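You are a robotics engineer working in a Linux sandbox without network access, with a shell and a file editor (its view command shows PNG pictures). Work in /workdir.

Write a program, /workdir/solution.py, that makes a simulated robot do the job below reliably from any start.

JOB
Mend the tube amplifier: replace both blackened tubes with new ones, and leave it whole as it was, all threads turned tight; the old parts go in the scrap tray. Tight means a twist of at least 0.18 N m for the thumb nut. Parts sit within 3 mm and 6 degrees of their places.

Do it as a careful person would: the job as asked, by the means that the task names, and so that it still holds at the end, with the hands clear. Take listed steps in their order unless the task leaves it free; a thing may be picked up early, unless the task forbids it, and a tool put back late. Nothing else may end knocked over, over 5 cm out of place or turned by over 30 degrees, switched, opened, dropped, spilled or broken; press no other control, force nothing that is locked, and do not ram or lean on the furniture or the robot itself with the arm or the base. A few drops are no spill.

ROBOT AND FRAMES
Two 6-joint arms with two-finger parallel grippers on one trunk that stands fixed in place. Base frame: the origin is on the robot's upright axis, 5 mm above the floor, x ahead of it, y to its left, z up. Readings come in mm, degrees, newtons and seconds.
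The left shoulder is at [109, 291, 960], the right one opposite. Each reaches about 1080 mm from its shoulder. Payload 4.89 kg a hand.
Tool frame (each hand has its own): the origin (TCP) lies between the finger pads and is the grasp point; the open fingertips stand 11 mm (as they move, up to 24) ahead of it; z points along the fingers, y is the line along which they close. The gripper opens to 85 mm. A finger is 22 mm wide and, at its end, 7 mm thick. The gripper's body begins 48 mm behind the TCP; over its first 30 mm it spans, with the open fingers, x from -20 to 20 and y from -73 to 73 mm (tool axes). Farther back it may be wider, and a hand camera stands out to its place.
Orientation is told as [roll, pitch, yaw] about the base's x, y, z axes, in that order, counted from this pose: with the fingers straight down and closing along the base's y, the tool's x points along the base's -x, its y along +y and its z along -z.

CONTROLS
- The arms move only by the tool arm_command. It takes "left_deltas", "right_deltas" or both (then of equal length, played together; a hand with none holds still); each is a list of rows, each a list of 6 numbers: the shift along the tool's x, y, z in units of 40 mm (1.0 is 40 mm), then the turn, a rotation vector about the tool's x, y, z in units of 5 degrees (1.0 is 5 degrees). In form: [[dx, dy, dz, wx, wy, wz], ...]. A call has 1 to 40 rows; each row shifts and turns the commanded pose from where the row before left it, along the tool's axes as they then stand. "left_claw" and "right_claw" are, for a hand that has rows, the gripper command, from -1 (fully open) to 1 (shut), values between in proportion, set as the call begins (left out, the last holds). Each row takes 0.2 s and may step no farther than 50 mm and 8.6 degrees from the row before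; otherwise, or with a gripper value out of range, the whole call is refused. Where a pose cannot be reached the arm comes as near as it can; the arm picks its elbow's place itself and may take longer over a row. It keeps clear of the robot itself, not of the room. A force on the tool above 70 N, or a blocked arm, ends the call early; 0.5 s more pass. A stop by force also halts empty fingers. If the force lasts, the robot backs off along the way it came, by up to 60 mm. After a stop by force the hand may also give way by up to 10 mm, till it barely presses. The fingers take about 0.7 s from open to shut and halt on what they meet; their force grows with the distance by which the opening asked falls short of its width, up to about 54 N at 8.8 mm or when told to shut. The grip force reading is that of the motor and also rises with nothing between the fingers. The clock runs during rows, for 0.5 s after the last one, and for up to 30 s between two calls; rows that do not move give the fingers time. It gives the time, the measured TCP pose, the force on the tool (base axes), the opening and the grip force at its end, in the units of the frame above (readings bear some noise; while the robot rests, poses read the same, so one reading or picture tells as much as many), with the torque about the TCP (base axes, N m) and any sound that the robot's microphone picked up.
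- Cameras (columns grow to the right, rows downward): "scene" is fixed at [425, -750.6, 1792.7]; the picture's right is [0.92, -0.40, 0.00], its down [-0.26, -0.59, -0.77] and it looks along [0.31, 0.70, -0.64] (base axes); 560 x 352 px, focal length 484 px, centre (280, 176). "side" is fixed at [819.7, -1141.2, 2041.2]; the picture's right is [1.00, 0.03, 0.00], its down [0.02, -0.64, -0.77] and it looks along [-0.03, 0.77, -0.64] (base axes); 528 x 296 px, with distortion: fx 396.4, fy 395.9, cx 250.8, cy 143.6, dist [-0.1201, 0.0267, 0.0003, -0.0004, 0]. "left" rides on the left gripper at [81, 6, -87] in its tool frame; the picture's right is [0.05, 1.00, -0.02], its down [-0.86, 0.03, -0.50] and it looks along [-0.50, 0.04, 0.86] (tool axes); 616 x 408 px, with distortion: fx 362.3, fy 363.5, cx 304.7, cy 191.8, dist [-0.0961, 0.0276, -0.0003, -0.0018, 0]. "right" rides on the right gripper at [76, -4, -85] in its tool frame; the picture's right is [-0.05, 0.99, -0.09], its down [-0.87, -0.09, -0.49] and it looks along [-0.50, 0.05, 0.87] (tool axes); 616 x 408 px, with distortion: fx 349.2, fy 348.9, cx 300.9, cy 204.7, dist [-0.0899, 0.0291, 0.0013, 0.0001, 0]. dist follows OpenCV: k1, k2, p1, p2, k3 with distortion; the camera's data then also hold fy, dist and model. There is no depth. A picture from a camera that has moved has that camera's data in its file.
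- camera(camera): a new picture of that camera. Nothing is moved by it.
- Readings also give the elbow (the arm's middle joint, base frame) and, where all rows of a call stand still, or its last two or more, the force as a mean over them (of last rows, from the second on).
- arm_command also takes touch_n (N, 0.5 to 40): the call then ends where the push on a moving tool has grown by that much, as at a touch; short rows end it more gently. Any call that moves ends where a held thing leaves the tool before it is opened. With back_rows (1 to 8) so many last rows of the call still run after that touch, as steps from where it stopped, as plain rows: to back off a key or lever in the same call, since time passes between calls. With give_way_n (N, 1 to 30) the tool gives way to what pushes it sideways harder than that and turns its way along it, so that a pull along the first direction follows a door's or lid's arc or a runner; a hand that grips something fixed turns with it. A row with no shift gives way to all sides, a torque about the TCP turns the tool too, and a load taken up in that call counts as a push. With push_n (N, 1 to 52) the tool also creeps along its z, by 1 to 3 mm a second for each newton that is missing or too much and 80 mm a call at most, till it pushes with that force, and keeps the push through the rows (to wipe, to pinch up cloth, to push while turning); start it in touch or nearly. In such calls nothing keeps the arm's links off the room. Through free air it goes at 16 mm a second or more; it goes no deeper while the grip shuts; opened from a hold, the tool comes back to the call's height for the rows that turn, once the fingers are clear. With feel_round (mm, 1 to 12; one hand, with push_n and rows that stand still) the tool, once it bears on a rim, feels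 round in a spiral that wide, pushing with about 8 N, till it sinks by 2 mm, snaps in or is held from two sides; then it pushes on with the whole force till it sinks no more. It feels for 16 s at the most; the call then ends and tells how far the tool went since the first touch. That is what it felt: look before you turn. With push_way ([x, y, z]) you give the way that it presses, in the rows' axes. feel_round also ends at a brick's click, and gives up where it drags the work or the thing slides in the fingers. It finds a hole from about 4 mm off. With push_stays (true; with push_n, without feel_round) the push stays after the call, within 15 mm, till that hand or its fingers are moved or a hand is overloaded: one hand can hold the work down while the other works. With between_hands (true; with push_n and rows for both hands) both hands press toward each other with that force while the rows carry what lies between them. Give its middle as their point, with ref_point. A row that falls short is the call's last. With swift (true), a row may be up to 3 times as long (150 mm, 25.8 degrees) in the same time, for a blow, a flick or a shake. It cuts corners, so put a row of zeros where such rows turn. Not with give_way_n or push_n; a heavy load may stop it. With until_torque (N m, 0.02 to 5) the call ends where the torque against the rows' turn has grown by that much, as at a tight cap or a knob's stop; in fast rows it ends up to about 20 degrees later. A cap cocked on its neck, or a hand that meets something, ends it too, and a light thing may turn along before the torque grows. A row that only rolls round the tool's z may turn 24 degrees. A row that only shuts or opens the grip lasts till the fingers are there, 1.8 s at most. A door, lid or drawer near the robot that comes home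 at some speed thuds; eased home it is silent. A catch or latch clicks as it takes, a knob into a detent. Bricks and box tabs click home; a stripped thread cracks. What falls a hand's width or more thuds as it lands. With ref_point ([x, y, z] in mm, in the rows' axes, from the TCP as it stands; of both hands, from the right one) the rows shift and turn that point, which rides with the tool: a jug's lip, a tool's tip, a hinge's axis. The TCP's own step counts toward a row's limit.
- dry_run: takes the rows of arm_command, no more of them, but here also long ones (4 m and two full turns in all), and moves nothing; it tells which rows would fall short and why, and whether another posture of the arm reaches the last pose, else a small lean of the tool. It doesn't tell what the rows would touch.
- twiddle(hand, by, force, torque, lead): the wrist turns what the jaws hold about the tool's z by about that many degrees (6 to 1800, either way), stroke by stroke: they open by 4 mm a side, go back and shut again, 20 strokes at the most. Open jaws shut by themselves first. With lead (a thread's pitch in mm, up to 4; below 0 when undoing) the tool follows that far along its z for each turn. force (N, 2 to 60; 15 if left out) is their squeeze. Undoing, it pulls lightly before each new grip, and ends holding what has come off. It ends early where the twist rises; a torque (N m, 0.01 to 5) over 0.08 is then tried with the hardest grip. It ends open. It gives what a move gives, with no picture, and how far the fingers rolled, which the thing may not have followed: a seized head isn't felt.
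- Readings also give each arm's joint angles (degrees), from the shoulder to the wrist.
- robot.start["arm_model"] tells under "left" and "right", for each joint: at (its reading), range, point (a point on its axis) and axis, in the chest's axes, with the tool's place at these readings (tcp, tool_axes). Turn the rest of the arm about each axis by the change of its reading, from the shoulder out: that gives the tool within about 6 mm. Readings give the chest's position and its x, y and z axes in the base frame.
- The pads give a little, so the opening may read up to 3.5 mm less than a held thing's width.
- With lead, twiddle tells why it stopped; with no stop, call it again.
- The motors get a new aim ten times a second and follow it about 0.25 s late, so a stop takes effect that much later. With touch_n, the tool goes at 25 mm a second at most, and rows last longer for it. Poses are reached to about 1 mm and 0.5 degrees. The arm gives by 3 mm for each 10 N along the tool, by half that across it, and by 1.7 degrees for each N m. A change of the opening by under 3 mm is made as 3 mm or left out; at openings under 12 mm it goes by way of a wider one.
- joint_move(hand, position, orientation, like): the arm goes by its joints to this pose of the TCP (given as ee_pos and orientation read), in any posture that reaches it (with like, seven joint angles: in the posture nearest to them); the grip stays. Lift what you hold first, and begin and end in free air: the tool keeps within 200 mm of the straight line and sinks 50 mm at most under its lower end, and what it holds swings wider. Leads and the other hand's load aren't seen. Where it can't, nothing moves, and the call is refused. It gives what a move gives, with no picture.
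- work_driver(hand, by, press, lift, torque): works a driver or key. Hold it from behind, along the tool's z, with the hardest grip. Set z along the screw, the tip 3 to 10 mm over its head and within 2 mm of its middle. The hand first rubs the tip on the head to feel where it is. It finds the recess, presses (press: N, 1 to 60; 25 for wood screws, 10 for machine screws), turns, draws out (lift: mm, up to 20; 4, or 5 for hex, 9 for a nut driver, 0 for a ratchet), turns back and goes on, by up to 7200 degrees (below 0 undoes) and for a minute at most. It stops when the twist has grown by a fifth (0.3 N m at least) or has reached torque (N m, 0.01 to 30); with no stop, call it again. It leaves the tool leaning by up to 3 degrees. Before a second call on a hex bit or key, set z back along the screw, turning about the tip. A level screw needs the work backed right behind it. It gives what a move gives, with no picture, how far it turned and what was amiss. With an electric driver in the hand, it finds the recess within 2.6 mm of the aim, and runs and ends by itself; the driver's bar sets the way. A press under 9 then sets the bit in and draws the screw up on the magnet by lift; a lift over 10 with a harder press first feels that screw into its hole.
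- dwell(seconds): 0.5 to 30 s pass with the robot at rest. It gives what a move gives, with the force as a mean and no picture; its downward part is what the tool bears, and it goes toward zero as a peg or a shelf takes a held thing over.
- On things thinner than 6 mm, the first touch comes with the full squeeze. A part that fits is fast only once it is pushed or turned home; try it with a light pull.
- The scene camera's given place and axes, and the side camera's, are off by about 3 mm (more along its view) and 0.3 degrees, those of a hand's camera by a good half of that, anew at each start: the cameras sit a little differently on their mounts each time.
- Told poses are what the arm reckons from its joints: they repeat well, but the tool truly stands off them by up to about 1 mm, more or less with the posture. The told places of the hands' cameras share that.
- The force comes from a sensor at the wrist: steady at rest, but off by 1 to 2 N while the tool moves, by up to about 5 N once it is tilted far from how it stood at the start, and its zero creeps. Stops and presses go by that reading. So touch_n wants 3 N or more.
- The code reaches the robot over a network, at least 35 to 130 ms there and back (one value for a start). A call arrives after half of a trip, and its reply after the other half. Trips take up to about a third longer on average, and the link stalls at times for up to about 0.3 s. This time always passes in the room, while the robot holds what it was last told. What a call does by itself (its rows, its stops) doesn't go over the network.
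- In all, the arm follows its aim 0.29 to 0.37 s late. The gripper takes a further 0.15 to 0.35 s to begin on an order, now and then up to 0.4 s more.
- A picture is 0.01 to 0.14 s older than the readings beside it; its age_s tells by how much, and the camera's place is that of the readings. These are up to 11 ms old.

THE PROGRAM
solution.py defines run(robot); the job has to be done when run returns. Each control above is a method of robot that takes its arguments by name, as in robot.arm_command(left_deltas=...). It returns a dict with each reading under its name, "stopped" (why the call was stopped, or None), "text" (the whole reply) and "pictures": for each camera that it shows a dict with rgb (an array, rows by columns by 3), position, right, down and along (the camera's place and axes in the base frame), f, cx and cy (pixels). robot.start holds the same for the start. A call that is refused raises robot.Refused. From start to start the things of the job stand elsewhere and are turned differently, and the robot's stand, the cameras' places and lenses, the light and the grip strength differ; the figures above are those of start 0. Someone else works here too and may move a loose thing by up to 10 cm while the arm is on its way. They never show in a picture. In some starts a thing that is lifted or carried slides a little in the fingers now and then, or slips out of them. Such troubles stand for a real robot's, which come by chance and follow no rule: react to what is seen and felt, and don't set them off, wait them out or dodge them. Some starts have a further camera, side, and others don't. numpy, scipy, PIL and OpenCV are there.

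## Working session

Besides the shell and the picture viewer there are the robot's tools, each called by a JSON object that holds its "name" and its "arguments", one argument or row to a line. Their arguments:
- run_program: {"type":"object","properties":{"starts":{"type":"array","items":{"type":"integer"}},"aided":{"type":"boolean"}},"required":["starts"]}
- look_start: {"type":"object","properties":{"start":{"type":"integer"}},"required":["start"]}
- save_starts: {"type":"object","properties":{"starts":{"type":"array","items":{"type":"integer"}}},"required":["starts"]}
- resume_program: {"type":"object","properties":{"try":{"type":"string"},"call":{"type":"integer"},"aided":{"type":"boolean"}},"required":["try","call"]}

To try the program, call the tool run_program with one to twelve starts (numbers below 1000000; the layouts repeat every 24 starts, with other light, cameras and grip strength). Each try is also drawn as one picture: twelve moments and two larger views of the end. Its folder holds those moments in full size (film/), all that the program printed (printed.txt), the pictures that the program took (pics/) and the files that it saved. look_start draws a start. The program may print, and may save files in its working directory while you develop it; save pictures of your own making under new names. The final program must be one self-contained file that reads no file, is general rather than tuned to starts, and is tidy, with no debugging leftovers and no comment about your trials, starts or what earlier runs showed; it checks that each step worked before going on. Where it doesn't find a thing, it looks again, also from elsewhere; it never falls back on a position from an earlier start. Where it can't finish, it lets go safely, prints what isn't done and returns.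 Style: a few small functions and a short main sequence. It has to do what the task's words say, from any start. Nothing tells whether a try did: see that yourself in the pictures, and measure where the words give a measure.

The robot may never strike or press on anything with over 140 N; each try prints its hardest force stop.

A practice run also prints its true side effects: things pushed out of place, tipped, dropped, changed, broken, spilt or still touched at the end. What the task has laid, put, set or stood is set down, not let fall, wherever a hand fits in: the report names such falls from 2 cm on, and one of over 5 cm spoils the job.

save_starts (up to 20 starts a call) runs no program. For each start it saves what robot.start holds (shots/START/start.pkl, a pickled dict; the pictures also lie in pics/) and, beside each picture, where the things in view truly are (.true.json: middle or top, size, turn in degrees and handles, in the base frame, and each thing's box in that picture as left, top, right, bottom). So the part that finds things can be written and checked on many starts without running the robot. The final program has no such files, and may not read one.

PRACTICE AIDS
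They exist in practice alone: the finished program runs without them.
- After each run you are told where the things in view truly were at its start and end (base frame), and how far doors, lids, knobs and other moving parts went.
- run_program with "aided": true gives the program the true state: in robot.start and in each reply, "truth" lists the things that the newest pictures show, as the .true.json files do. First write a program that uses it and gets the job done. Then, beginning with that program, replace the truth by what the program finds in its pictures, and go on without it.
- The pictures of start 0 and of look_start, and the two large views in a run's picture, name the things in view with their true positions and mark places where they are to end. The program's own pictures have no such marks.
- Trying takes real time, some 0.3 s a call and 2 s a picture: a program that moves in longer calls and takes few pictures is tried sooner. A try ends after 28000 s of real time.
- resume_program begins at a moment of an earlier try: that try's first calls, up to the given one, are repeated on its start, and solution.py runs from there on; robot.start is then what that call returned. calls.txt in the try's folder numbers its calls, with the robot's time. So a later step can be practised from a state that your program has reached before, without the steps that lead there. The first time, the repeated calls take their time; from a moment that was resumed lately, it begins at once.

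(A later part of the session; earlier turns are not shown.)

```bash
cd /workdir && cat src/e_parts.py
```

```text
# ---------------------------------------------------------------- the things of the job

# Measures are nominal: each is multiplied by the scale that is measured between the nuts.
# Heights are counted from the deck of the chassis.
STUD_Y, SOCKET_Y = 60.2, 26.0
MAT, SOCKET_TOP, SHOULDER, BAR_TOP, CAGE_TOP, STUD_TOP = -50.3, 11.7, 89.5, 99.0, 104.7, 114.7
PITCH, TIGHT = 1.0, 0.35     # the nuts' thread in mm, and the twist in N m to which they are turned


class Thing:
    """Something with a flat top; its frame has its origin in the middle of that top."""

    turns = range(-90, 90, 2)      # the turns that a search tries
    give = (4, 4, 8, 3, 3, 4)      # how far a fit may move it
    least_share = 0.6              # how much of its outline must be seen
    levels = (MAT,)                # the heights on which it can come to lie
    fitted, seen_by, decoys, tries, mishaps = False, None, (), 0, 0

    def __init__(self, scale, pose=None, seat=None):
        self.scale, self.pose, self.seat = scale, pose, seat
        self.size = np.multiply(self.SIZE, scale)
        points = lattice(*(np.linspace(-length / 2 + 3, length / 2 - 3, int(length / 26) + 2) for length in self.size))
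        self.balls = np.column_stack([points - self.size / 2 * Z, np.full(len(points), 4)])

    def outline(self, eye):
        return self.edges(eye / self.scale) * self.scale

    def solids(self):
        return [block(self.pose, self.size * [-0.5, -0.5, -1], self.size * [0.5, 0.5, 0])]

    def restings(self, point, yaw):
        """The poses in which it can rest on a point."""
        return [level(*point + self.size * Z, yaw)]

    def refit(self, picture, pose, span, turns=(0,), give=None):
        return fit([picture], self.outline, sweep(picture, self.outline, pose, span, turns)[1], give or self.give)

    def examine(self, picture, span):
        """Its fit in a close picture, within span of where it is believed to be: (share, pose)."""
        return 0.0, None

    def search(self, picture, near, span):
        """The best match within span of a point, at its height or a mat's thickness lower: (share, pose)."""
        yaw = 0 if self.pose is None else bearing(self.pose[:, 0])
        return max((self.refit(picture, pose, span, self.turns)
                    for drop in (0, 9) for pose in self.restings(near - drop * Z, yaw)), key=first)


class Stand(Thing):
    name, SIZE = "tube stand", (45.0, 107.0, 13.0)

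    def edges(self, eye):
        return np.vstack([rectangle(*self.SIZE[:2]), circle(10, y=-29), circle(10, y=29)])


class Tray(Thing):
    name, SIZE = "scrap tray", (1.0, 1.0, 32.0)

    def solids(self):
        x, y, height = self.size * [0.5, 0.5, 1]
        return [block(self.pose @ turn(Z, angle), (*low, -height), (x, y, 0))
                for angle in (0, 180) for low in ((x - 4, -y), (-x, y - 4))]

    def search(self, picture, near, span):
        """The rectangle that is blue at the height of both its rim and its foot; its size is measured too."""
        for spot in spots(picture, near + 31 * Z, span, 75, blueness, 2):
            (grid, rim), (_, foot) = (picture.plan(spot - drop * Z, 130, 1.0) for drop in (0, 25))
            blue, radii = np.minimum(blueness(rim), blueness(foot)), np.linalg.norm(grid - spot, axis=2)
            middle, ring = radii < 50, abs(radii - 110) < 10
            inner, outer = (np.percentile(np.nan_to_num(blue[zone]), 80) for zone in (middle, ring))
            patches = ndimage.label(ndimage.binary_opening(blue > 0.35 * inner + 0.65 * outer))[0]
            patch = np.isin(patches, patches[middle]) & (patches > 0)
            if patch.sum() > 4000 and np.isfinite(blue[ndimage.binary_dilation(patch, iterations=3)]).all():
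                hull = cv2.convexHull(grid[patch][:, :2].astype(np.float32))
                centre, sides, yaw = cv2.minAreaRect(hull)
                if 90 < min(sides) and max(sides) < 160 and cv2.contourArea(hull) > 0.88 * np.prod(sides):
                    self.size[:2] = sides
                    return 1.0, level(*centre, spot[2], yaw)
        return 0.0, None

    def contains(self, part):
        points = at(inv(self.pose) @ part.pose, part.balls[:, :3])
        return np.all(np.abs(points[:, :2]) < self.size[:2] / 2) and points[:, 2].mean() < 3


class Chassis(Thing):
    """Its frame has its origin on the deck between the sockets, and y toward the transformers."""

    name, SIZE = "chassis", (134.6, 174.0, -MAT)
    turns, give, least_share = range(-25, 26), (4, 4, 0.5, 0, 0, 3), 0.5
    cover = ()      # the solids that hide parts of it

    def solids(self):
        boxes = [((-80, -87, MAT), (68, 164, 0), 0), ((-58, 97, 0), (58, 156, 53), 0)]
        for y in (-STUD_Y, STUD_Y):
            boxes += [((0, y, 0), (0, y, SHOULDER - 3), 5), ((0, y, 0), (0, y, STUD_TOP - 2), 3)]
        return [block(self.pose, *(np.multiply(measure, self.scale) for measure in box)) for box in boxes]

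    def edges(self, eye):
        edges = [rectangle(134.6, 250.8) + (0, 38.4, -2.5)]
        for k in (-1, 1):
            edges += [rectangle(28, 56.4) + (31.1 * k, 127, 52.2), flanks(eye, 5, 15, SHOULDER - 2, 10, STUD_Y * k),
                      flanks(eye, 2.9, SHOULDER + 2, STUD_TOP - 2, 14, STUD_Y * k),
                      circle(17, SOCKET_TOP, SOCKET_Y * k), circle(4.2, SOCKET_TOP, SOCKET_Y * k, 12)]
        edges = np.vstack(edges)
        rays = edges[:, 0] + np.arange(8, 130, 6)[:, None, None] * unit(eye - edges[:, 0])
        free = gaps(at(self.pose, rays.reshape(-1, 3) * self.scale), [*self.solids(), *self.cover])
        return edges[free.reshape(len(rays), -1).min(axis=0) > 0]


class Part(Thing):
    """A part of the amplifier that slips over the two studs; seat is its pose in the chassis' frame."""

    slack = 12.0                   # how much wider than the part the fingers open
    play = (1, 8, 4, 8, 1, 1.5)    # how far it may lie off in the fingers
    wobble = (3, 3, 1, 0, 0, 3)    # how far a close look may move it
    spins = (0,)                   # the turns about its z that leave it the same
    perch = 12.0                   # how far over the expected height it may be let go
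    parked_yaws = (-90, 90, -45, 45, 0)
    slant_cost = 0.1               # the merit lost for each degree by which the hand leans
    bearable = -29                 # the merit of a plan under which the part is rather laid down on the way
    low = True                     # whether the fingertips come down to what it lies on
    locks = False                  # whether it is felt to sit fast in its seat
    fumbles = 0                    # how many grasps in a row have failed

    @property
    def opening(self):
        return self.size[0] + self.slack

    def edges(self, eye):
        return np.vstack([rectangle(*self.SIZE[:2]), *(circle(3.6, y=y, count=20) for y in (-STUD_Y, STUD_Y))])

    def laid(self, point, yaw):
        """The pose in which it is put down on a point."""
        return self.restings(point, yaw)[0]

    def examine(self, picture, span):
        return self.refit(picture, self.pose, span, range(-8, 9, 2), self.wobble)

    def hold(self, slant=0, yaw=90):
        """The tool's pose in the part's frame."""
        depth = min(self.size[2] - 1.5, 20) - 10 * np.sin(np.radians(abs(slant)))
        return level(0, 0, -depth, yaw) @ turn(Y, slant) @ FINGERS_DOWN @ shift(z=-fingertip(self.size[0]))

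    def holds(self, pose):
        """The ways to take it from a pose: (merit, that pose as the hold sees it, hold)."""
        return [(-abs(slant) * self.slant_cost, pose @ turn(Z, spin), self.hold(slant, yaw))
                for spin, slant, yaw in product(self.spins, (0, -15, 15, -28, 28), (-90, 90))]

    def lead_in(self, goal):
        """The pose from which the hand comes in to take it."""
        return shift(z=35) @ goal

    def grip(self, hand, squeeze):
        hand.grip(self.size[0] - squeeze)
        if abs(hand.width - self.size[0]) > 4:
            raise Trouble("the fingers have missed the %s" % self.name)

    def loosen(self, hand):
        if not hand.lift(self.travel):
            raise Trouble("the %s does not come free" % self.name)

    def fasten(self, hand, goal):
        if abs(self.enter(hand, goal)) > 5.5:
            raise Trouble("the %s does not go down on the studs" % self.name)

    def enter(self, hand, goal):
        """Lower it to its seat, feeling for the way in if it stops on a rim: the height left over the seat."""
        above = shift(z=self.entry + 5) @ goal
        if hand.lower(above, 0) > 3:
            raise Trouble("something is in the way of the %s" % self.name)
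        hand.settle(above)
        if hand.lower(goal, 7) > self.entry / 2:
            hand.press(10, feel_round=4)
        hand.relax()
        return hand.over(goal)


class Cage(Part):
    """If it has fallen on its side, its x points up. From there it is turned on its top, on end, and upright."""

    name, SIZE, turns = "cage", (54.4, 157.2, CAGE_TOP), range(0, 360, 2)
    travel, entry = 130, 12        # over its seat: the height that clears all, and that at which it meets the studs
    parking, levels, low = (-20, 440, MAT), (MAT, 9), False

    @property
    def parked_yaws(self):
        return Part.parked_yaws if self.pose[2, 2] > 0.7 else range(-180, 180, 30)

    def edges(self, eye):
        """Those of the face that is turned to the eye. The slats come nearer to the open face than to the top."""
        width, length, height = self.SIZE
        slot = np.array([[(0, -1, z), (0, 1, z)] for z in (-22, -94)]
                        + [[(0, 1.9, z), (0, 1.9, z - 4)] for z in (-24, -88)])
        side = np.vstack([at(shift(z=-height / 2) @ turn(Y, 90), rectangle(height, length)),
                          *(slot + 7.7 * k * Y for k in np.arange(-9.5, 10))])
        faces = [super().edges(eye), side + width / 2 * X, rectangle(width, length) - height * Z,
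                 at(shift(0, length / 2, -height / 2) @ turn(X, 90), rectangle(width, height))]
        return faces[np.argmax([eye[2], eye[0], -eye[2] - 2 * height, eye[1] - length])]

    def restings(self, point, yaw):
        return [*super().restings(point, yaw), level(*point + self.size[0] / 2 * Z, yaw) @ turn(Y, -90)]

    def refit(self, picture, pose, span, turns=(0,), give=None):
        rough = sweep(picture, self.outline, pose, span, turns)[1]
        return super().refit(picture, rough, span / 8, (-1, 0, 1), give if pose[2, 2] > 0.7 else None)

    def laid(self, point, yaw):
        if self.pose[2, 0] > 0.7:
            return level(*point, yaw) @ turn(X, 180)
        if self.pose[2, 2] < -0.7:
            return level(*point, yaw) @ turn(X, 90) @ shift(*self.size * [0, 0.5, 0.5])
        return super().laid(point, yaw)

    def holds(self, pose):
        """On its side it is taken by an end wall, through the open face; on its top or end, by an upper corner."""
        def aslant(tip, way, width):
            return frame(tip, np.cross(way, np.round(pose[2, :3])), way) @ shift(z=-fingertip(width))

        x, y, z = self.size * [0.5, 0.5, 1]
        if pose[2, 0] > 0.7:
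            return [(-5 - skew / 3, pose @ shift(*tip) @ turn(X, skew * np.sign(tip[1])) @ shift(*-tip),
                     aslant(tip, Z - X, 0)) for tip in lattice([14 - x], (y, -y), [12 - z]) for skew in (0, 15, 30)]
        if pose[2, 2] < -0.7:
            return [(-5, pose @ turn(Z, spin), aslant((0, y - 21, 21 - z), Z - Y, 2 * x)) for spin in (0, 180)]
        if pose[2, 1] > 0.7:
            return [(-5, pose, aslant((0, y - 21, -21), -Z - Y, 2 * x))]
        return super().holds(pose)

    def lead_in(self, goal):
        return goal @ shift(z=-35)

    def grip(self, hand, squeeze):
        if self.pose[2, 0] > 0.7:
            hand.grip(0)
        else:
            super().grip(hand, squeeze)


class Bar(Part):
    name, SIZE = "retainer bar", (21.4, 140.0, BAR_TOP - SHOULDER)
    travel, entry = 45, 26
    parking, levels = (-20, 250, MAT), (MAT, 0, 55, SHOULDER + 9, STUD_TOP)

    @property
    def low(self):
        return not self.fitted

    def holds(self, pose):
        """Where it lies too close to something, it can be taken by an end."""
        return super().holds(pose) + [(-4 - abs(slant) * self.slant_cost, pose, shift(y=y) @ self.hold(slant, yaw))
                                      for y, slant, yaw in product((-56, 56), (0, -28, 28, -50, 50), (-90, 90))]


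class Nut(Part):
    """A disc on a short hub. One that lies hub up is turned over in two moves, by way of standing on its rim."""

    name, SIZE, DISC = "thumb nut", (25.2, 25.2, 12.6), 8.7
    turns, spins, parked_yaws = range(0, 360, 15), range(0, 180, 30), range(-180, 180, 30)
    play, least_share = (1, 8, 2, 4, 0, 0), 0.62
    travel, entry, slant_cost, locks = 30, 10, 0.5, True
    parking, levels = (-70, 310, MAT), (MAT, 0, CAGE_TOP + 9)

    def edges(self, eye):
        if eye[2] > -self.DISC / 2:
            face, back, middle = 0, -self.DISC, [circle(3.2, count=16)]
        else:
            face, back, middle = -self.DISC, 0, [circle(radius, -self.SIZE[2], count=16) for radius in (3.2, 6.5)]
        return np.vstack([circle(12.6, face, count=36), near_half(eye, circle(12.6, back)), *middle])

    def restings(self, point, yaw):
        return [level(*point + height * self.scale * Z, yaw) @ turn(Y, -angle) @ shift(z=self.DISC / 2 * self.scale)
                for angle, height in ((0, self.SIZE[2] - self.DISC / 2), (90, 12.4), (180, self.DISC / 2))]

    def refit(self, *arguments, **options):
        """Seen on its rim it is easily mistaken, so such a match counts for less."""
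        share, pose = super().refit(*arguments, **options)
        return share - 0.2 * (abs(pose[2, 2]) < 0.7), pose

    def laid(self, point, yaw):
        return self.restings(point, yaw)[1 if self.pose[2, 2] < -0.7 else 0]

    def examine(self, picture, span):
        flipped = self.pose @ shift(z=-self.size[2]) @ turn(Y, 180)
        share, pose = self.refit(picture, flipped, span, give=self.wobble)
        return max(super().examine(picture, span), (0 if self.fitted else share - 0.05, pose), key=first)

    def holds(self, pose):
        if pose[2, 2] > 0.7:
            return super().holds(pose)
        flipped = pose[2, 2] < -0.7
        by_corner = (shift(z=-self.DISC / 2 * self.scale) @ turn(X, 180 * flipped) @ turn(Y, 52) @ FINGERS_DOWN
                     @ shift(7.5, 0, 1.5 - fingertip(self.size[0])))
        return [(-5, pose @ turn(Z, spin), by_corner) for spin in (self.turns if flipped else [bearing(pose[2])])]

    def regrip(self, hand, roll, squeeze):
        """Let go, wind the wrist to a roll and grip again."""
        hand.grip(self.size[0] + 9)
        hand.spin(roll - hand.roll())
        self.grip(hand, squeeze)

    def loosen(self, hand):
        for stroke in range(15):
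            self.regrip(hand, 160, 5 if stroke else HARDEST)
            hand.spin(-320, pitch=PITCH)
            if not hand.is_anchored():
                return super().loosen(hand)
        raise Trouble("the thumb nut does not come off")

    def start_thread(self, hand, goal):
        mouth = shift(z=self.entry) @ goal @ inv(hand.hold) @ turn(Z, hand.roll() + 160) @ hand.hold
        hand.spin(-160 - hand.roll())
        hand.settle(shift(z=5) @ mouth)
        if hand.lower(mouth, 8) > -1:
            hand.press(8, feel_round=4)
        hand.spin(320, 8, push_n=6)
        hand.relax()
        if not hand.is_anchored():
            raise Trouble("the thumb nut does not take the thread")

    def tighten(self, hand):
        """Turn it on in small steps, and tell whether the twist has come up to TIGHT in three of them running."""
        self.regrip(hand, -60, HARDEST)
        running = 0
        for _ in range(30):
            hand.spin(4, pitch=PITCH)
            running = running + 1 if hand.twist > TIGHT else 0
            if running == 3:
                return True
        return False

    def fasten(self, hand, goal):
        self.start_thread(hand, goal)
        for stroke in range(12):
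            self.regrip(hand, -160, 3)
            hand.spin(320, 23 if stroke < 6 else 8, PITCH, until_torque=0.1)
            if (hand.stopped or stroke > 7) and self.tighten(hand):
                if hand.over(goal) > 4:
                    raise Trouble("the thumb nut jams over the cage")
                return
        raise Trouble("the thumb nut does not come tight")


class Tube(Part):
    """A tube's frame has its origin in the middle of its base, and z toward the glass top."""

    SIZE = (28.8, 28.8, 87.8)
    BASE, GRIP, DOME, TOP = 10.2, 40.0, 53.5, 65.3
    turns, spins = range(0, 360, 4), range(0, 360, 10)
    give, wobble, play = (5, 5, 5, 7, 7, 0), (3, 3, 3, 4, 4, 0), (4, 1, 8, 2, 12, 0)
    slack, travel, entry, locks = 8.0, 95, 12, True
    parking, parked_yaws, levels = (-30, -380, MAT), range(-180, 180, 30), (MAT, 3)

    def __init__(self, scale, pose=None, seat=None):
        super().__init__(scale, pose, seat)
        self.balls = np.vstack([beads(-2 * Z, 51 * Z, 15, 6), beads(-18 * Z, -14 * Z, 5, 2)]) * scale

    def edges(self, eye):
        rims = np.vstack([circle(15.2, z) for z in (-self.BASE, self.BASE - 0.3)])
        squash = np.array([1, 1, (self.TOP - self.DOME) / 14.4])
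        dome = at(frame(0 * Z, np.cross(Z, eye), (eye - self.DOME * Z) / squash), circle(14.4)) * squash
        return np.vstack([flanks(eye, 15.4, -9, 9, 10), flanks(eye, 14.4, 14, 52, 14), flanks(eye, 3.7, -21, -18, 2),
                          near_half(eye, rims), dome[dome[:, :, 2].min(axis=1) > 0] + self.DOME * Z])

    def solids(self):
        return [block(self.pose, -6 * Z * self.scale, 51 * Z * self.scale, 15.4 * self.scale)]

    def restings(self, point, yaw):
        return [level(*point + 15 * self.scale * Z, yaw) @ turn(Y, -90), level(*point + 22.5 * self.scale * Z, yaw)]

    @property
    def low(self):
        return self.pose[2, 2] < 0.7

    def examine(self, picture, span):
        share, pose = super().examine(picture, span)
        return share, self.pose if self.fitted else pose

    def hold(self, slant, height=GRIP, roll=0, sink=12.8):
        """The tool at a slant to the axis, with its lowest corner by sink under the axis of a lying tube."""
        a, r = np.radians([slant, abs(roll)])
        bite = ((sink * self.scale - 22 * np.sin(r)) / np.cos(r) - 9.5 * abs(np.cos(a))) / np.sin(a)
        return (shift(z=height * self.scale) @ turn(Y, slant) @ FINGERS_DOWN @ turn(Z, 180 * (slant < 90))
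                @ shift(z=bite - fingertip(self.size[0])))

    def holds(self, pose):
        if pose[2, 2] > 0.7:
            return [(-abs(slant - 40) / 20, pose @ turn(Z, spin), self.hold(slant))
                    for slant, spin in product((40, 50, 30, 60, 15), self.spins)]
        upward = pose @ turn(Z, bearing(pose[2]))
        pinches = [(roll, 12.8) for roll in range(-30, 31, 10)] + [(0, 6), (-10, 9), (10, 9)]
        return [(-abs(abs(slant - 89) - 35) / 20 - (roll / 11) ** 2 - abs(height - self.GRIP) / 10 - (12.8 - sink),
                 upward @ turn(Z, roll), self.hold(slant, height, roll, sink)) for height, slant, (roll, sink)
                in product((self.GRIP, 25, 0), (35, 45, 55, 65, 75, 89, 91, 105, 120, 135, 145), pinches)]

    def pull(self, hand, way, stride, **options):
        self.grip(hand, HARDEST)
        start = hand.pose
        hand.rise(way, stride, **options)
        if hand.is_laden():
            hand.move(start, 3)
            raise Trouble("the tube does not leave its socket")

    def loosen(self, hand):
        """If it still sits fast, a brisk pull frees the tube before the chassis can follow it."""
        if hand.is_anchored():
            self.pull(hand, 70, 80, swift=True)
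        else:
            super().loosen(hand)

    def fasten(self, hand, goal):
        """Seek the hole the way that the tube can swing in the fingers, let it right itself, and press it home."""
        if all(self.enter(hand, shift(*aside * np.cross(goal[:3, 1], Z)) @ goal) > 6 for aside in (0, 0, 4, -4)):
            raise Trouble("the tube does not find its socket")
        for force in (38, 52, 52):
            hand.grip(self.size[0] + 5)
            self.grip(hand, HARDEST)
            hand.press(force)
            hand.relax()
            if hand.heard.endswith("snap") or force > 38 and hand.is_anchored() and not hand.heard.endswith("pop"):
                return
            hand.lower(hand.pose, 10)
        raise Trouble("the tube does not snap into its socket")


class OldTube(Tube):
    name, least_share, perch = "blackened tube", 0.45, 30

    def solids(self):
        return super().solids() if self.fitted else []


class NewTube(Tube):
    name, bearable = "new tube", -9

    def search(self, picture, near, span):
        """Its red base shows where to look; it may lie or stand."""
        found = [(0.0, None)]
        for spot in spots(picture, near + 11 * Z, span, 17, redness, 6):
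            ray = (at(picture.pose) - spot) / (at(picture.pose) - spot)[2]
            for share, pose in (self.refit(picture, level(*spot) @ turn(Y, -90), 7, self.turns),
                                self.refit(picture, level(*spot + 11 * ray), 18)):
                facing = pose @ turn(Z, bearing(at(inv(pose), at(picture.pose))))
                base, glass = (np.median(redness(picture.colours(at(facing, lattice([13], [-7, 0, 7], heights)))))
                               for heights in ((-5, 0, 5), (35, 42, 49)))
                found.append((share * (base - glass > 0.25), pose))
        return max(found, key=first)
```

```bash
cd /workdir && cat src/f_bench.py
```

```text
# ---------------------------------------------------------------- the bench

WORKPLACE = np.array([750.0, 100.0, 800.0])      # the middle of the region in which the amplifier's deck is sought
MAP_SPAN, MAP_CELL = 750, 3
AROUND = ((70, 380), (-60, 300), (-100, -210), (50, -290), (160, -80), (170, 130), (170, -350), (-130, 40))


def spot_amplifier(pictures):
    """The rough pose of the chassis, from the dark silhouette of its cage and transformers: (merit, pose)."""
    cage = lattice((-27, 27), (-78, 78), (0, CAGE_TOP))
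    bodies = [cage, *(lattice((7 * k, 53 * k), (97, 154), (0, 52)) for k in (-1, 1))]
    shades = [np.nan_to_num(darkness(picture.rgb), nan=-5) for picture in pictures]

    def merit(pose):
        return sum(contrast(*view, [at(pose, body) for body in bodies], 15) for view in zip(pictures, shades))

    places = np.vstack([spots(picture, WORKPLACE + 52 * Z, 750, 80, darkness, 5) for picture in pictures]) - 52 * Z
    starts = [sorted((level(*place, yaw) for yaw in range(0, 360, 20)), key=merit)[-3:] for place in places]
    return max((climb(merit, start, 16, 10) for start in sum(starts, [])), key=first, default=(0, None))


def find_nuts(picture, rough):
    """Points on the lines of sight to the two nuts on the cage."""
    nuts = np.array([[0, STUD_Y, 0], [0, -STUD_Y, 0]])
    face = np.vstack([circle(12.6, count=36), circle(3.2, count=12)])
    edges = np.vstack([rectangle(*Cage.SIZE[:2]) - 13 * Z, *(face + nut for nut in nuts)])
    pose = max((sweep(picture, lambda eye: edges, rough @ shift(z=CAGE_TOP + height), 35, range(-8, 9))
                for height in range(-15, 42, 4)), key=first)[1]
    shares, poses = zip(*(Nut(1).refit(picture, pose @ shift(*nut), 3, give=(9, 9, 9, 0, 0, 0)) for nut in nuts))
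    if min(shares) < 0.5:
        raise Trouble("the two thumb nuts are not seen")
    return np.array([at(pose) for pose in poses])


def bare_ground(picture, centre):
    """Which cells of the bench's map round centre a picture shows as plain, bright ground."""
    grid, rgb = picture.plan(centre, MAP_SPAN, MAP_CELL)
    slope = np.linalg.norm(np.gradient(blur(np.log(rgb + 20), 1.2), axis=(0, 1)), axis=(0, 3))
    plain = (slope < 0.055) & (rgb.max(axis=2) > 70) & (np.linalg.norm(grid - at(picture.pose), axis=2) < 560)
    return ndimage.binary_erosion(plain, iterations=2)


class Bench:
    """The two hands, and all that has been found on the bench."""

    def __init__(self, robot):
        self.robot, self.hands, self.tray = robot, [Hand(robot, side) for side in MIRROR], Tray(1.0)
        self.hand = self.hands[0]      # the one that is at work
        self.chassis, self.things, self.middle, self.bare = None, [], None, False

    def point(self, *measures):
        """A point that is given by nominal measures in the chassis' frame."""
        return at(self.chassis.pose, np.multiply(measures, self.chassis.scale))

    def solids(self, but=None, floor=-25):
        ground = block(shift(*self.point(0, 0, MAT)), (-2000, -2000, -500), (2000, 2000, floor))
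        bodies = [thing.solids() for thing in [self.chassis, *self.things] if thing is not but]
        return sum(bodies + [hand.solids(hand.pose, 0) for hand in self.hands if hand.bracing], [ground])

    def twins(self, thing):
        return [other for other in self.things if other is not thing and type(other) is type(thing)]

    def nearest_hand(self, point):
        return min(self.hands, key=lambda hand: np.linalg.norm(point - hand.base))

    def other(self, hand):
        return self.hands[hand is self.hands[0]]

    def rest(self, hand):
        pose = MIRROR[hand.side] @ REST @ MIRROR[hand.side]
        if hand.bracing:
            hand.rise(40, 5)
            hand.bracing = False
        if apart(hand.pose, pose) > 100:
            hand.travel(pose, self.solids(floor=30))

    def withdraw(self):
        self.rest(self.hand)
        self.rest(self.other(self.hand))

    def travel(self, hand, goal, width=None):
        """Take a hand to a pose, with the other one out of the way unless it holds the chassis."""
        if not self.other(hand).bracing:
            self.rest(self.other(hand))
        self.hand = hand
        hand.travel(hand.eased(goal), self.solids(hand.part, floor=30), width)

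    def view(self, target, distance, yaw):
        """A picture of a point from about this far off; yaw is counted from the front of the chassis."""
        hand = self.nearest_hand(target)
        for farther, swerve in product((0, 40, 90, 160), (0, -25, 25, -60, 60)):
            aim = at(hand.mount) + (distance + farther) * SIGHT
            pose = level(*target, bearing(self.chassis.pose[:, 0]) + yaw + swerve) @ FINGERS_DOWN @ shift(*-aim)
            pose = hand.eased(pose, aim)
            if reaches(hand.side, pose) and clearance(hand.balls(pose, OPEN), self.solids(floor=30)) > 30:
                self.travel(hand, pose, OPEN)
                return hand.look()
        raise Trouble("no camera can be brought to %s" % np.round(target))

    def find_amplifier(self, pictures):
        """Measure the closed amplifier: where it stands and how large it is."""
        merit, rough = spot_amplifier(pictures)
        if merit < 0.8:
            raise Trouble("the amplifier is not seen")
        self.chassis, self.things = Chassis(1.0, rough), [Cage(1.2, rough @ shift(z=1.2 * CAGE_TOP))]
        views = [self.view(self.point(0, 0, CAGE_TOP), 220, yaw) for yaw in (-65, 0, 65)]
        left, right = (triangulate(views, sightings) for sightings in zip(*(find_nuts(view, rough) for view in views)))
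        scale = np.hypot(*(left - right)[:2]) / (2 * STUD_Y)
        top = frame((left + right) / 2 - 13.3 * scale * Z, left - right, Z)
        top = fit(views, lambda eye: rectangle(*Cage.SIZE[:2]) * scale, top, (0, 0, 5, 0, 0, 0))[1]
        transformers = lattice((-35, -27, 27, 35), (115, 130, 145), [52]) * scale
        pose = min((top @ level(0, 0, -CAGE_TOP * scale, yaw) for yaw in (0, 180)),
                   key=lambda way: np.nanmean([view.colours(at(way, transformers)) for view in views]))
        self.chassis, self.things, self.middle = Chassis(scale, pose), [], at(pose, (MAT - 4) * scale * Z)

    def fitted(self, kind, y, height):
        """A part that sits on the chassis."""
        seat = shift(0, y * self.chassis.scale, height * self.chassis.scale)
        part = kind(self.chassis.scale, self.chassis.pose @ seat, seat)
        part.fitted = True
        self.things.append(part)
        return part

    def measure_chassis(self):
        """See where the chassis stands now, with all that sits on it."""
        chassis, parts = self.chassis, [thing for thing in self.things if thing.fitted]
        chassis.cover = [solid for part in parts for solid in part.solids()]
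        for yaws, span in (((-55, 55), 25), ((0, 70), 120), ((-70, 0), 120)):
            views = [self.view(self.point(0, 10, 70), 200 + span, yaw) for yaw in yaws]
            share, pose = max((fit(views, chassis.outline, chassis.refit(view, chassis.pose, span, chassis.turns)[1],
                                   chassis.give) for view in views), key=first)
            if share > chassis.least_share:
                for part in parts:
                    part.pose = pose @ inv(chassis.pose) @ part.pose
                chassis.pose = pose
                return
        raise Trouble("the chassis is not seen")

    def spot(self, thing, picture, near, span, levels=(MAT,)):
        """Search a picture for a thing on the ground or on the chassis: (share, pose).

        Its twin and what it was mistaken for are left out.
        """
        for pose in [*(twin.pose for twin in self.twins(thing)), *thing.decoys]:
            picture.blot(placed(pose, thing.balls + [0, 0, 0, 3]))
        found, solids = [(0.0, None)], self.solids(thing)
        for height in levels:
            share, pose = thing.search(picture, np.r_[near[:2], self.point(0, 0, height)[2]], span)
            outside = share and gaps(at(pose)[None], self.chassis.solids()[:2])[0] > -8
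            if outside and (height == MAT or clearance(placed(pose, thing.balls), solids) < 15):
                found.append((share, pose))
        return max(found, key=first)

    def note(self, thing, share, pose):
        """Note where a thing is if enough of it was seen, and tell whether it was."""
        if share > thing.least_share:
            thing.pose = pose
            self.things += [thing] * (thing not in self.things)
            if thing.seat is not None:
                offset = inv(self.chassis.pose @ thing.seat) @ pose
                thing.fitted = np.hypot(*offset[:2, 3]) < 7 and offset[2, 3] > -12 and offset[2, 2] > 0.9
                thing.pose = self.chassis.pose @ thing.seat if thing.fitted else pose
        return share > thing.least_share

    def look_round(self, needed, wanted=()):
        """Look round the chassis till the needed things are found, noting the wanted ones and the bare ground."""
        missing = [*needed, *wanted]
        for count, (yaw, (x, y)) in enumerate(product((0, -90, 90), AROUND)):
            centre = self.point(x, y, MAT)
            with suppress(Trouble):
                picture = self.view(centre, 400, yaw)
                self.bare |= bare_ground(picture, self.middle)
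                missing = [thing for thing in missing if not self.note(thing, *self.spot(thing, picture, centre, 260))]
            if count >= 3 and not set(needed) & set(missing):
                return
        raise Trouble("the %s is not found" % missing[0].name)

    def locate(self, thing):
        """Find a thing again: near where it was, or else anywhere on the bench."""
        near, best = at(thing.pose), (0.0, None)
        for yaw in np.roll((0, -90, 90), thing.mishaps // 2):
            if best[0] < thing.least_share + 0.2:
                picture = self.view(near, 300, yaw)
                moved = self.spot(thing, picture, near, 140, thing.levels)
                best = max(best, moved, thing.examine(picture, 4), key=first)
        if not self.note(thing, *best):
            self.look_round([thing])

    def is_ground(self, point):
        """Whether bare ground has been seen close to a point."""
        cells = np.argwhere(self.bare) * MAP_CELL - MAP_SPAN + self.middle[:2]
        return (np.linalg.norm(cells - point[:2], axis=1) < 35).any()

    def free_places(self, part):
        """Poses in which a part lies on bare ground, well away from all else, the best first: (merit, pose)."""
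        rooms, solids = ndimage.distance_transform_edt(self.bare) * MAP_CELL, self.solids(part, floor=-200)
        wish, places = self.point(*part.parking), []
        for cell in np.argwhere(rooms[::6, ::6] > 20) * 6:
            point = np.r_[cell * MAP_CELL - MAP_SPAN + self.middle[:2], wish[2]]
            for yaw in part.parked_yaws if np.linalg.norm(point - self.nearest_hand(point).base) < 1060 else ():
                pose = part.laid(point, bearing(self.chassis.pose[:, 0]) + yaw)
                balls = placed(pose, part.balls)
                room = ndimage.map_coordinates(rooms, (cell + (balls[:, :2] - point[:2]) / MAP_CELL).T, order=0).min()
                gap = clearance(balls, solids) if room > 9 else 0
                if gap > 20:
                    merit = -35 / min(room, 40) - 100 / min(gap, part.size[2] + 30) + (abs(yaw) == 90) / 2
                    places.append((merit - np.linalg.norm(point - wish) / 60, pose))
        return sorted(places, key=first, reverse=True)

    def tray_places(self, tube):
        """Poses for a tube along a side of the tray, first those with least way left to settle: (merit, pose)."""
        twin, places = self.twins(tube)[0], []
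        held = np.vstack([tube.balls, beads((0, -22, tube.GRIP), (0, 22, tube.GRIP), 13, 2)])
        for quarter, side, margin, tilt in product(range(4), (-1, 1), (36, 39, 43), (0, 12, 24)):
            aside = self.tray.size[1 - quarter % 2] / 2 - margin
            pose = (self.tray.pose @ level(0, 0, -27, 90 * quarter)
                    @ tube.laid(np.array([21, side * aside, 1]), 0) @ turn(Y, tilt))
            if clearance(placed(pose, tube.balls), self.tray.solids()) > 3:
                raised = [placed(shift(z=z) @ pose, held) for z in range(0, 30, 3)]
                lift = 3 * sum(clearance(balls, Tube.solids(twin)) < 0 for balls in raised)
                crosswise = abs(pose[:2, 1] @ twin.pose[:2, 2])
                places.append(((aside - 2 * lift - 0.8 * tilt) / 6 - 15 * crosswise, pose))
        return sorted(places, key=first, reverse=True)

    def seats(self, part):
        return [(0, self.chassis.pose @ part.seat @ turn(Z, spin)) for spin in part.spins]

    def best_place(self, hand, part, hold, places):
        """The place, of those given best first, that a hand serves best with this hold: (merit, pose)."""
        solids, best = self.solids(part), (-np.inf, None)
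        for merit, pose in places:
            merit -= places[0][0]
            if merit - 0.3 > best[0]:
                best = max(best, (merit + hand.comfort(pose @ hold, part.size[0] + 7, solids), pose), key=first)
        return best

    def plan(self, part, places, least=-np.inf):
        """The best way to bring a part to one of the places: (merit, hand, its pose as the hold sees it, hold, place).

        Holds whose merit is under least are left out. After mishaps the merits are shaken, so that others are tried.
        """
        solids, best, known = self.solids(part), (-np.inf,), {}
        chance, main = np.random.default_rng(part.mishaps), self.nearest_hand(at(self.chassis.pose))
        takes = [(merit + hand.comfort(pose @ hold, part.opening, solids) - (hand is not main)
                  - 2 * max(0, part.mishaps - 1) * chance.random(), hand, pose, hold)
                 for hand, (merit, pose, hold) in product(self.hands, part.holds(part.pose)) if merit > least]
        for merit, hand, pose, hold in sorted(takes, key=first, reverse=True):
            if merit - 0.3 > best[0]:
                key = hand.side, hold.tobytes()
                if key not in known:
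                    known[key] = self.best_place(hand, part, hold, places)
                best = max(best, (merit + known[key][0], hand, pose, hold, known[key][1]), key=first)
        return best

    def presses(self, hand, tube):
        """The best poses in which a hand's shut fingers press on the deck beside a tube: (merit, pose)."""
        solids, found = self.solids(floor=40), []
        for x, y in product((-32, -45, -56, 32), (0, -26, 26, -50)):
            point = self.point(x, tube.seat[1, 3] / tube.scale + y, 0)
            for swerve, tilt, roll in product((0, -20, 20), (0, 15, 30, 45, 55), (0, -150, 150)):
                tip = level(*point + (1 + 11 * np.sin(np.radians(tilt))) * Z, bearing(point - hand.base) + swerve)
                pose = tip @ turn(Y, -tilt) @ turn(Z, roll) @ FINGERS_DOWN @ shift(z=-fingertip(0))
                if reaches(hand.side, pose):
                    found.append((hand.comfort(shift(z=4) @ pose, 0, solids) - np.hypot(x, y) / 8 - tilt / 30, pose))
        return sorted(found, key=first)[-40:]

    def pulls(self, hand, tube):
        """The best holds in which to pull a tube, leaning away from the other arm: (merit, its pose, hold)."""
        solids, found = self.solids(tube), []
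        for spin, slant in product(tube.spins, (20, 30, 45)):
            pose, hold = tube.pose @ turn(Z, spin), tube.hold(slant, 32)
            lean = (pose @ hold)[:3, 2] @ unit(self.other(hand).base - at(pose))
            found.append((hand.comfort(pose @ hold, tube.opening, solids) + 3 * lean, pose, hold))
        return sorted(found, key=first, reverse=True)[:8]

    def plan_pull(self, tube):
        """How one hand pulls a tube while the other presses on the deck: (merit, hand, its pose, hold, press)."""
        hand = self.nearest_hand(at(tube.pose))
        helper, plans = self.other(hand), [(-np.inf, hand, None, None, None)]
        presses = self.presses(helper, tube)
        for merit, pose, hold in self.pulls(hand, tube):
            body = hand.solids(pose @ hold, tube.opening)
            plans += [(merit + worth, hand, pose, hold, press) for worth, press in presses
                      if clearance(helper.balls(press, 0), body) > 6]
        return max(plans, key=first)

    def handy_places(self, part):
        """The free places from which the hand that serves the chassis can take a part in its best hold."""
        hand, solids, places = self.nearest_hand(at(self.chassis.pose)), self.solids(part), self.free_places(part)
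        laid = part.laid(0 * Z, 0)
        _, pose, hold = max(part.holds(laid), key=first)
        return [(merit, place) for merit, place in places
                if hand.comfort(shift(z=-8) @ place @ inv(laid) @ pose @ hold @ shift(z=-15), OPEN, solids) > -1.5]
```

```bash
cd /workdir && cat src/g_moves.py src/z_main.py; cat t50.py
```

```text
# ---------------------------------------------------------------- taking and placing

def hover(pose):
    """The pose from which the hand sees what it is about to take, or has let go, at this one."""
    return shift(z=40) @ pose @ shift(z=-35)


def sight(hand, part, span):
    """Check by the hand's camera that a part is within span of where it is believed to be, and note just where."""
    share, pose = part.examine(hand.look(), span)
    if share > part.least_share:
        part.pose = pose
    return share > part.least_share


def stroke(bench, part, start, way, lift=3):
    """Push a part with the shut fingertips, by lift over the ground, if there is room and more ground beyond it."""
    hand, solids = bench.nearest_hand(start), bench.solids(part)
    if not bench.is_ground(at(part.pose, part.balls[:, :3].mean(axis=0)) + way):
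        return False
    for tilt, yaw, roll in product((6, 25, 45), range(0, 360, 30), (90, -90, 0, 180)):
        tool = turn(Z, bearing(way) + yaw) @ turn(Y, tilt) @ turn(Z, roll) @ FINGERS_DOWN @ shift(z=-fingertip(0))
        poses = straight(shift(*start) @ tool, shift(*start + way) @ tool, 3)
        if (all(reaches(hand.side, pose) and clearance(hand.balls(pose, 0), solids) > 2 for pose in poses)
                and clearance(hand.balls(poses[0], 0), solids + part.solids()) > 0):
            bench.travel(hand, shift(z=30) @ poses[0], 0)
            felt = shift(z=hand.lower(poses[0], 10) + lift)
            hand.follow([felt @ pose for pose in poses], touch_n=25)
            hand.move(shift(*15 * (Z - unit(way))) @ hand.pose, 5)
            hand.rise(60)
            bench.locate(part)
            return True
    return False


def shove(bench, part):
    """Push a part along the ground, away from what is near it, and toward the robot if it lies far out."""
    balls, solids = placed(part.pose, part.balls), bench.solids(part, floor=-200)
    foot = np.r_[balls[:, :2].mean(axis=0), (balls[:, 2] - balls[:, 3]).min()]
    length = bearing(np.linalg.svd(balls[:, :2] - foot[:2])[2][0])

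    def cost(way):
        room = np.mean([min(60, clearance(placed(shift(*way * k), balls), solids)) for k in (10, 35, 60)])
        return max(900, np.linalg.norm(foot + 60 * way - bench.nearest_hand(foot).base)) - room

    ways = sorted((at(turn(Z, length + yaw), X) for yaw in range(0, 360, 90)), key=cost)[:3]
    return any(stroke(bench, part, foot + way * (((balls[:, :3] - foot) @ way - balls[:, 3]).min() - gap),
                      (gap + 48) * way) for way, gap in product(ways, (20, 45)))


def swivel(bench, cage):
    """Turn the open face of a fallen cage toward the robot, by pushing the nearer corner of that face."""
    base, way = bench.nearest_hand(at(cage.pose)).base, unit(cage.pose[:3, 2] * [1, 1, 0])
    corner = min((at(cage.pose, cage.size * [-0.5, y, -1]) for y in (-0.35, 0.35)),
                 key=lambda point: np.linalg.norm(point - base))
    return stroke(bench, cage, corner - 30 * way, 95 * way, 12)


def scrape(bench, bar):
    """Sweep the bar outward with the fingertips on the ground, as it may lie against the edge of the mat."""
    bench.locate(bar)
    way = unit(bar.pose[:3, 0] * [1, 1, 0]) * np.sign(bar.pose[:3, 0] @ (at(bar.pose) - bench.point(0, 0, MAT)))
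    stroke(bench, bar, at(bar.pose) - 4 * Z - 32 * way, 44 * way, -1)


def dislodge(bench, part):
    """Shift a part that no hand can get at; not at each try, as a new look may do as well."""
    swivelled = isinstance(part, Cage) and part.pose[2, 0] > 0.7 and part.mishaps < 6 and swivel(bench, part)
    if part.mishaps in (2, 6) and not (part.fitted or swivelled):
        shove(bench, part)


def choose(bench, part, places):
    """The plan for a part, if any. One that cannot go straight to a place is first laid down more handily."""
    merit, *plan = bench.plan(part, places, least=-3)
    if merit < part.bearable - 4 * part.tries:
        relay = bench.plan(part, bench.handy_places(part))
        plan = relay[1:] if relay[0] - 6 > merit else plan
    return plan


def approach(bench, part, places):
    """Bring a hand over a part, and see that the part is still there: (hand, its pose, hold, place)."""
    part.decoys, misses = [], 0
    if part.mishaps > 1 and not part.fitted:
        bench.locate(part)
    for looks in range(8):
        plan = choose(bench, part, places(part))
        if not plan:
            dislodge(bench, part)
            raise Trouble("neither hand can get at the %s" % part.name)
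        (hand, pose, hold, place), believed = plan, part.pose
        if apart(hand.pose, hover(pose @ hold)) < 60 and part.seen_by is hand:
            return plan
        bench.travel(hand, hover(pose @ hold), part.opening)
        part.seen_by = hand if sight(hand, part, 4 if part.fitted else 20) else None
        if part.seen_by and looks > 1 and np.abs(step_between(believed, part.pose)).max() < 5:
            return hand, part.pose @ inv(believed) @ pose, hold, place
        if not part.seen_by:
            misses += 1
            part.decoys += [part.pose] * (misses > 1 and not part.fitted)
            if part.fitted and misses % 2:
                bench.measure_chassis()
            else:
                bench.locate(part)
    raise Trouble("the %s is not where it was seen" % part.name)


def grasp(bench, hand, part, pose, hold):
    """Come down on a part and grip it. Beside a low part the fingers feel for the ground."""
    part.seen_by, part.fumbles = None, part.fumbles + 1
    bench.travel(hand, part.lead_in(pose @ hold), part.opening)
    left = hand.lower(pose @ hold, 20 * part.low)
    if left > (11 if part.low else 5):
        raise Trouble("the fingers meet something on their way to the %s" % part.name)
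    felt = shift(z=left + 1.5 + fingertip(part.size[0]) - fingertip(part.opening) if hand.stopped else 0)
    hand.settle(felt @ pose @ hold)
    part.grip(hand, 7)
    part.fumbles = 0
    hand.part, hand.heard, hand.taken_from = part, "", pose if isinstance(part, Tube) else felt @ pose
    hand.hold = nudged(hold, step_between(hand.taken_from @ hold, hand.pose) * ALONG_PADS)


def take(bench, hand, part, pose, hold):
    """Grip a part and lift it, out of its seat if it sits in one."""
    grasp(bench, hand, part, pose, hold)
    if part.fitted:
        part.loosen(hand)
        part.fitted = False
    else:
        hand.rise(part.travel if at(pose)[2] - part.size[2] > bench.point(0, 0, -20)[2] else 40, 12)


def check_hold(hand):
    """See how the part lies in the fingers now; it can have slid and turned between them."""
    part, picture = hand.part, hand.look()
    picture.pose, before = hand.mount, inv(hand.hold)
    slide = at(sweep(picture, part.outline, before, 14)[1])[0] - at(before)[0]
    guesses = [shift(x, 0, 15) @ turn(Y, angle) @ shift(z=-15) @ before @ shift(z=z * part.play[2])
               for x, angle, z in product((0, slide), (0, -8, 8), (0, -0.4, 0.4))]
    share, pose = max((fit([picture], part.outline, guess, part.play, (3, 2.5, 2, 1.5, 1.2, 0.8, 0.8), in_view=0.4)
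                       for guess in guesses), key=first)
    if share > 0.9 * part.least_share:
        hand.hold = inv(pose)
    return share > 0.9 * part.least_share


def release(hand):
    """Open the fingers a little and draw them up and away."""
    part, hand.part = hand.part, None
    part.pose, part.seen_by = hand.pose @ inv(hand.hold), None
    hand.grip(part.size[0] + 7)
    hand.rise(40, 15)
    hand.move(hand.pose @ shift(z=-35))


def put(bench, hand, place):
    """Take the held part to a place and leave it there, made fast if the place is its seat."""
    part = hand.part
    home = not isinstance(part, OldTube) and apart(place, bench.chassis.pose @ part.seat) < 1
    height = shift(z=part.travel if home else 40)
    bench.travel(hand, height @ place @ hand.hold)
    if not check_hold(hand) and home:
        raise Trouble("the %s is not seen in the fingers" % part.name)
    hand.move(height @ place @ hand.hold)
    if home:
        part.fasten(hand, place @ hand.hold)
    elif not -19 < hand.lower(place @ hand.hold, 22) < part.perch:
        raise Trouble("the %s does not come to rest where it should" % part.name)
    part.fitted = home
    release(hand)
    if home:
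        part.pose = place
    if not (home and part.locks or sight(hand, part, 2 if home else 25)):
        bench.locate(part)


def bring(bench, part, places):
    """Bring a part to one of the poses that places(part) gives."""
    if isinstance(part, Bar) and part.fumbles > 1 and not part.fitted:
        part.fumbles = 0
        scrape(bench, part)
    hand, pose, hold, place = approach(bench, part, places)
    take(bench, hand, part, pose, hold)
    put(bench, hand, place)


def recover(bench):
    """After a mishap, free the hand: set down what it still holds, or look for what it has lost."""
    hand, part = bench.hand, bench.hand.part
    if not part:
        hand.grip(hand.width + 4)
        return hand.rise(45, 15)
    if abs(hand.width - part.size[0]) < 4 and not hand.is_anchored() and hand.lift(part.travel):
        part.fitted = False
        place = bench.best_place(hand, part, hand.hold, bench.free_places(part))[1]
        return put(bench, hand, hand.taken_from if place is None else place)
    release(hand)
    bench.locate(part)


# ---------------------------------------------------------------- the job

def seek_amplifier(bench):
    """Find the amplifier in the first pictures, or else in more of them, taken from high over the bench."""
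    pictures = [Picture(shot) for shot in bench.robot.start["pictures"].values()]
    for lookout in ((600, 300, 1200), (560, 600, 1250), (680, 220, 1250)):
        with suppress(Trouble):
            return bench.find_amplifier(pictures)
        for hand in sorted(bench.hands, key=lambda each: each is not bench.hand):
            pose = MIRROR[hand.side] @ shift(*lookout) @ FINGERS_DOWN @ MIRROR[hand.side]
            hand.follow(hand.route(pose, (70, 0)))
            pictures.append(hand.look())
    bench.find_amplifier(pictures[-6:])


def survey(bench):
    """Find all the things of the job, and list the job's steps as (action, part)."""
    seek_amplifier(bench)
    scale = bench.chassis.scale
    covers = [bench.fitted(Nut, y, CAGE_TOP + Nut.SIZE[2]) for y in (STUD_Y, -STUD_Y)]
    covers += [bench.fitted(Cage, 0, CAGE_TOP), bench.fitted(Bar, 0, BAR_TOP)]
    old = [bench.fitted(OldTube, y, SOCKET_TOP + Tube.BASE) for y in (-SOCKET_Y, SOCKET_Y)]
    new = [NewTube(scale, seat=tube.seat) for tube in old[::-1]]
    bench.look_round([bench.tray, *new], [Stand(scale)])
    for tube in new:
        bench.locate(tube)
    return ([(park, part) for part in covers] + [(action, tube) for tube in old for action in (unplug, scrap)]
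            + [(mount, part) for part in new + covers[::-1]])


def park(bench, part):
    bring(bench, part, bench.free_places)
    return part.pose[2, 2] > 0.9 and not part.fitted


def unplug(bench, tube):
    """If the other hand can hold the chassis down, pull a tube out and stand it back in its socket loosely."""
    bench.measure_chassis()
    merit, hand, pose, hold, press = bench.plan_pull(tube)
    if tube.fitted and merit > -np.inf:
        helper = bench.other(hand)
        helper.grip(0)
        bench.travel(helper, shift(z=30) @ press)
        helper.brace(press)
        bench.travel(hand, hover(pose @ hold), tube.opening)
        grasp(bench, hand, tube, pose, hold)
        tube.pull(hand, 26, 2)
        tube.enter(hand, pose @ hand.hold)
        release(hand)
        tube.pose = bench.chassis.pose @ tube.seat
        bench.withdraw()
    return True


def scrap(bench, tube):
    for twin in bench.twins(tube):
        if not twin.fitted:
            bench.locate(twin)
    bench.measure_chassis()
    bring(bench, tube, bench.tray_places)
    bench.locate(bench.tray)
    return bench.tray.contains(tube)


def mount(bench, part):
    bench.measure_chassis()
    bring(bench, part, bench.seats)
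    return part.fitted


def work(bench, action, part):
    """Do a step till it has worked, putting things right after a mishap."""
    mishap, part.mishaps = False, 0
    for tries in range(12):
        part.tries = tries
        try:
            if mishap:
                recover(bench)
                bench.withdraw()
                mishap = False
            if action(bench, part):
                return
        except Trouble as trouble:
            print("Trying anew, as", trouble)
            mishap, part.mishaps = True, part.mishaps + 1
    raise Trouble("the %s cannot be brought to its place" % part.name)


def run(robot):
    bench, steps = Bench(robot), []
    try:
        steps = survey(bench)
        while steps:
            work(bench, *steps[0])
            del steps[0]
        print("The amplifier is mended.")
    except Trouble as trouble:
        undone = ", ".join("%s the %s" % (action.__name__, part.name) for action, part in steps)
        print("Giving up, as %s. Not done: %s." % (trouble, undone or "the whole job"))
        with suppress(Trouble):
            recover(bench)
    if bench.chassis and not bench.hand.part:
        with suppress(Trouble):
            bench.withdraw()
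from dev import *
class B(Bench):
    def __init__(s): s.hands=[]; s.things=[]; s.tray=Tray(1.)
b=B(); s=np.hypot(28,112)/120.4
b.chassis=Chassis(s,level(849,163,846-52.3*s,-14))
b.fitted(Cage,0,CAGE_TOP)
n0=b.fitted(Nut,STUD_Y,117); n0.fitted=False; n0.pose=level(856,439,758)
n=b.fitted(Nut,-STUD_Y,117); n.fitted=False; n.pose=level(930,400,800)
for f in sorted(glob.glob('runs/040_start44/pics/*left.png')):
    k=int(os.path.basename(f)[:3])
    if not 150<k<260: continue
    pic=Picture(shot_of(f)); u=pic.pixels(np.array([936,397,758.]))
    if not(0<u[0]<610 and 0<u[1]<400): continue
    r=[n.refit(pic,p,15,n.turns) for p in n.restings(np.array([936,397,b.point(0,0,MAT)[2]]),0)]
    w=b.spot(n,pic,np.array([920,380,0.]),140,n.levels)
    print(k,u.round(),'%.2f'%pic.pitch(np.array([936,397,758.])),' | '.join('%.2f %s'%(a,at(p).round()) for a,p in r),'z',r[1][1][:3,2],'WIDE %.2f'%w[0],at(w[1]).round(),w[1][2,2].round(1))
```

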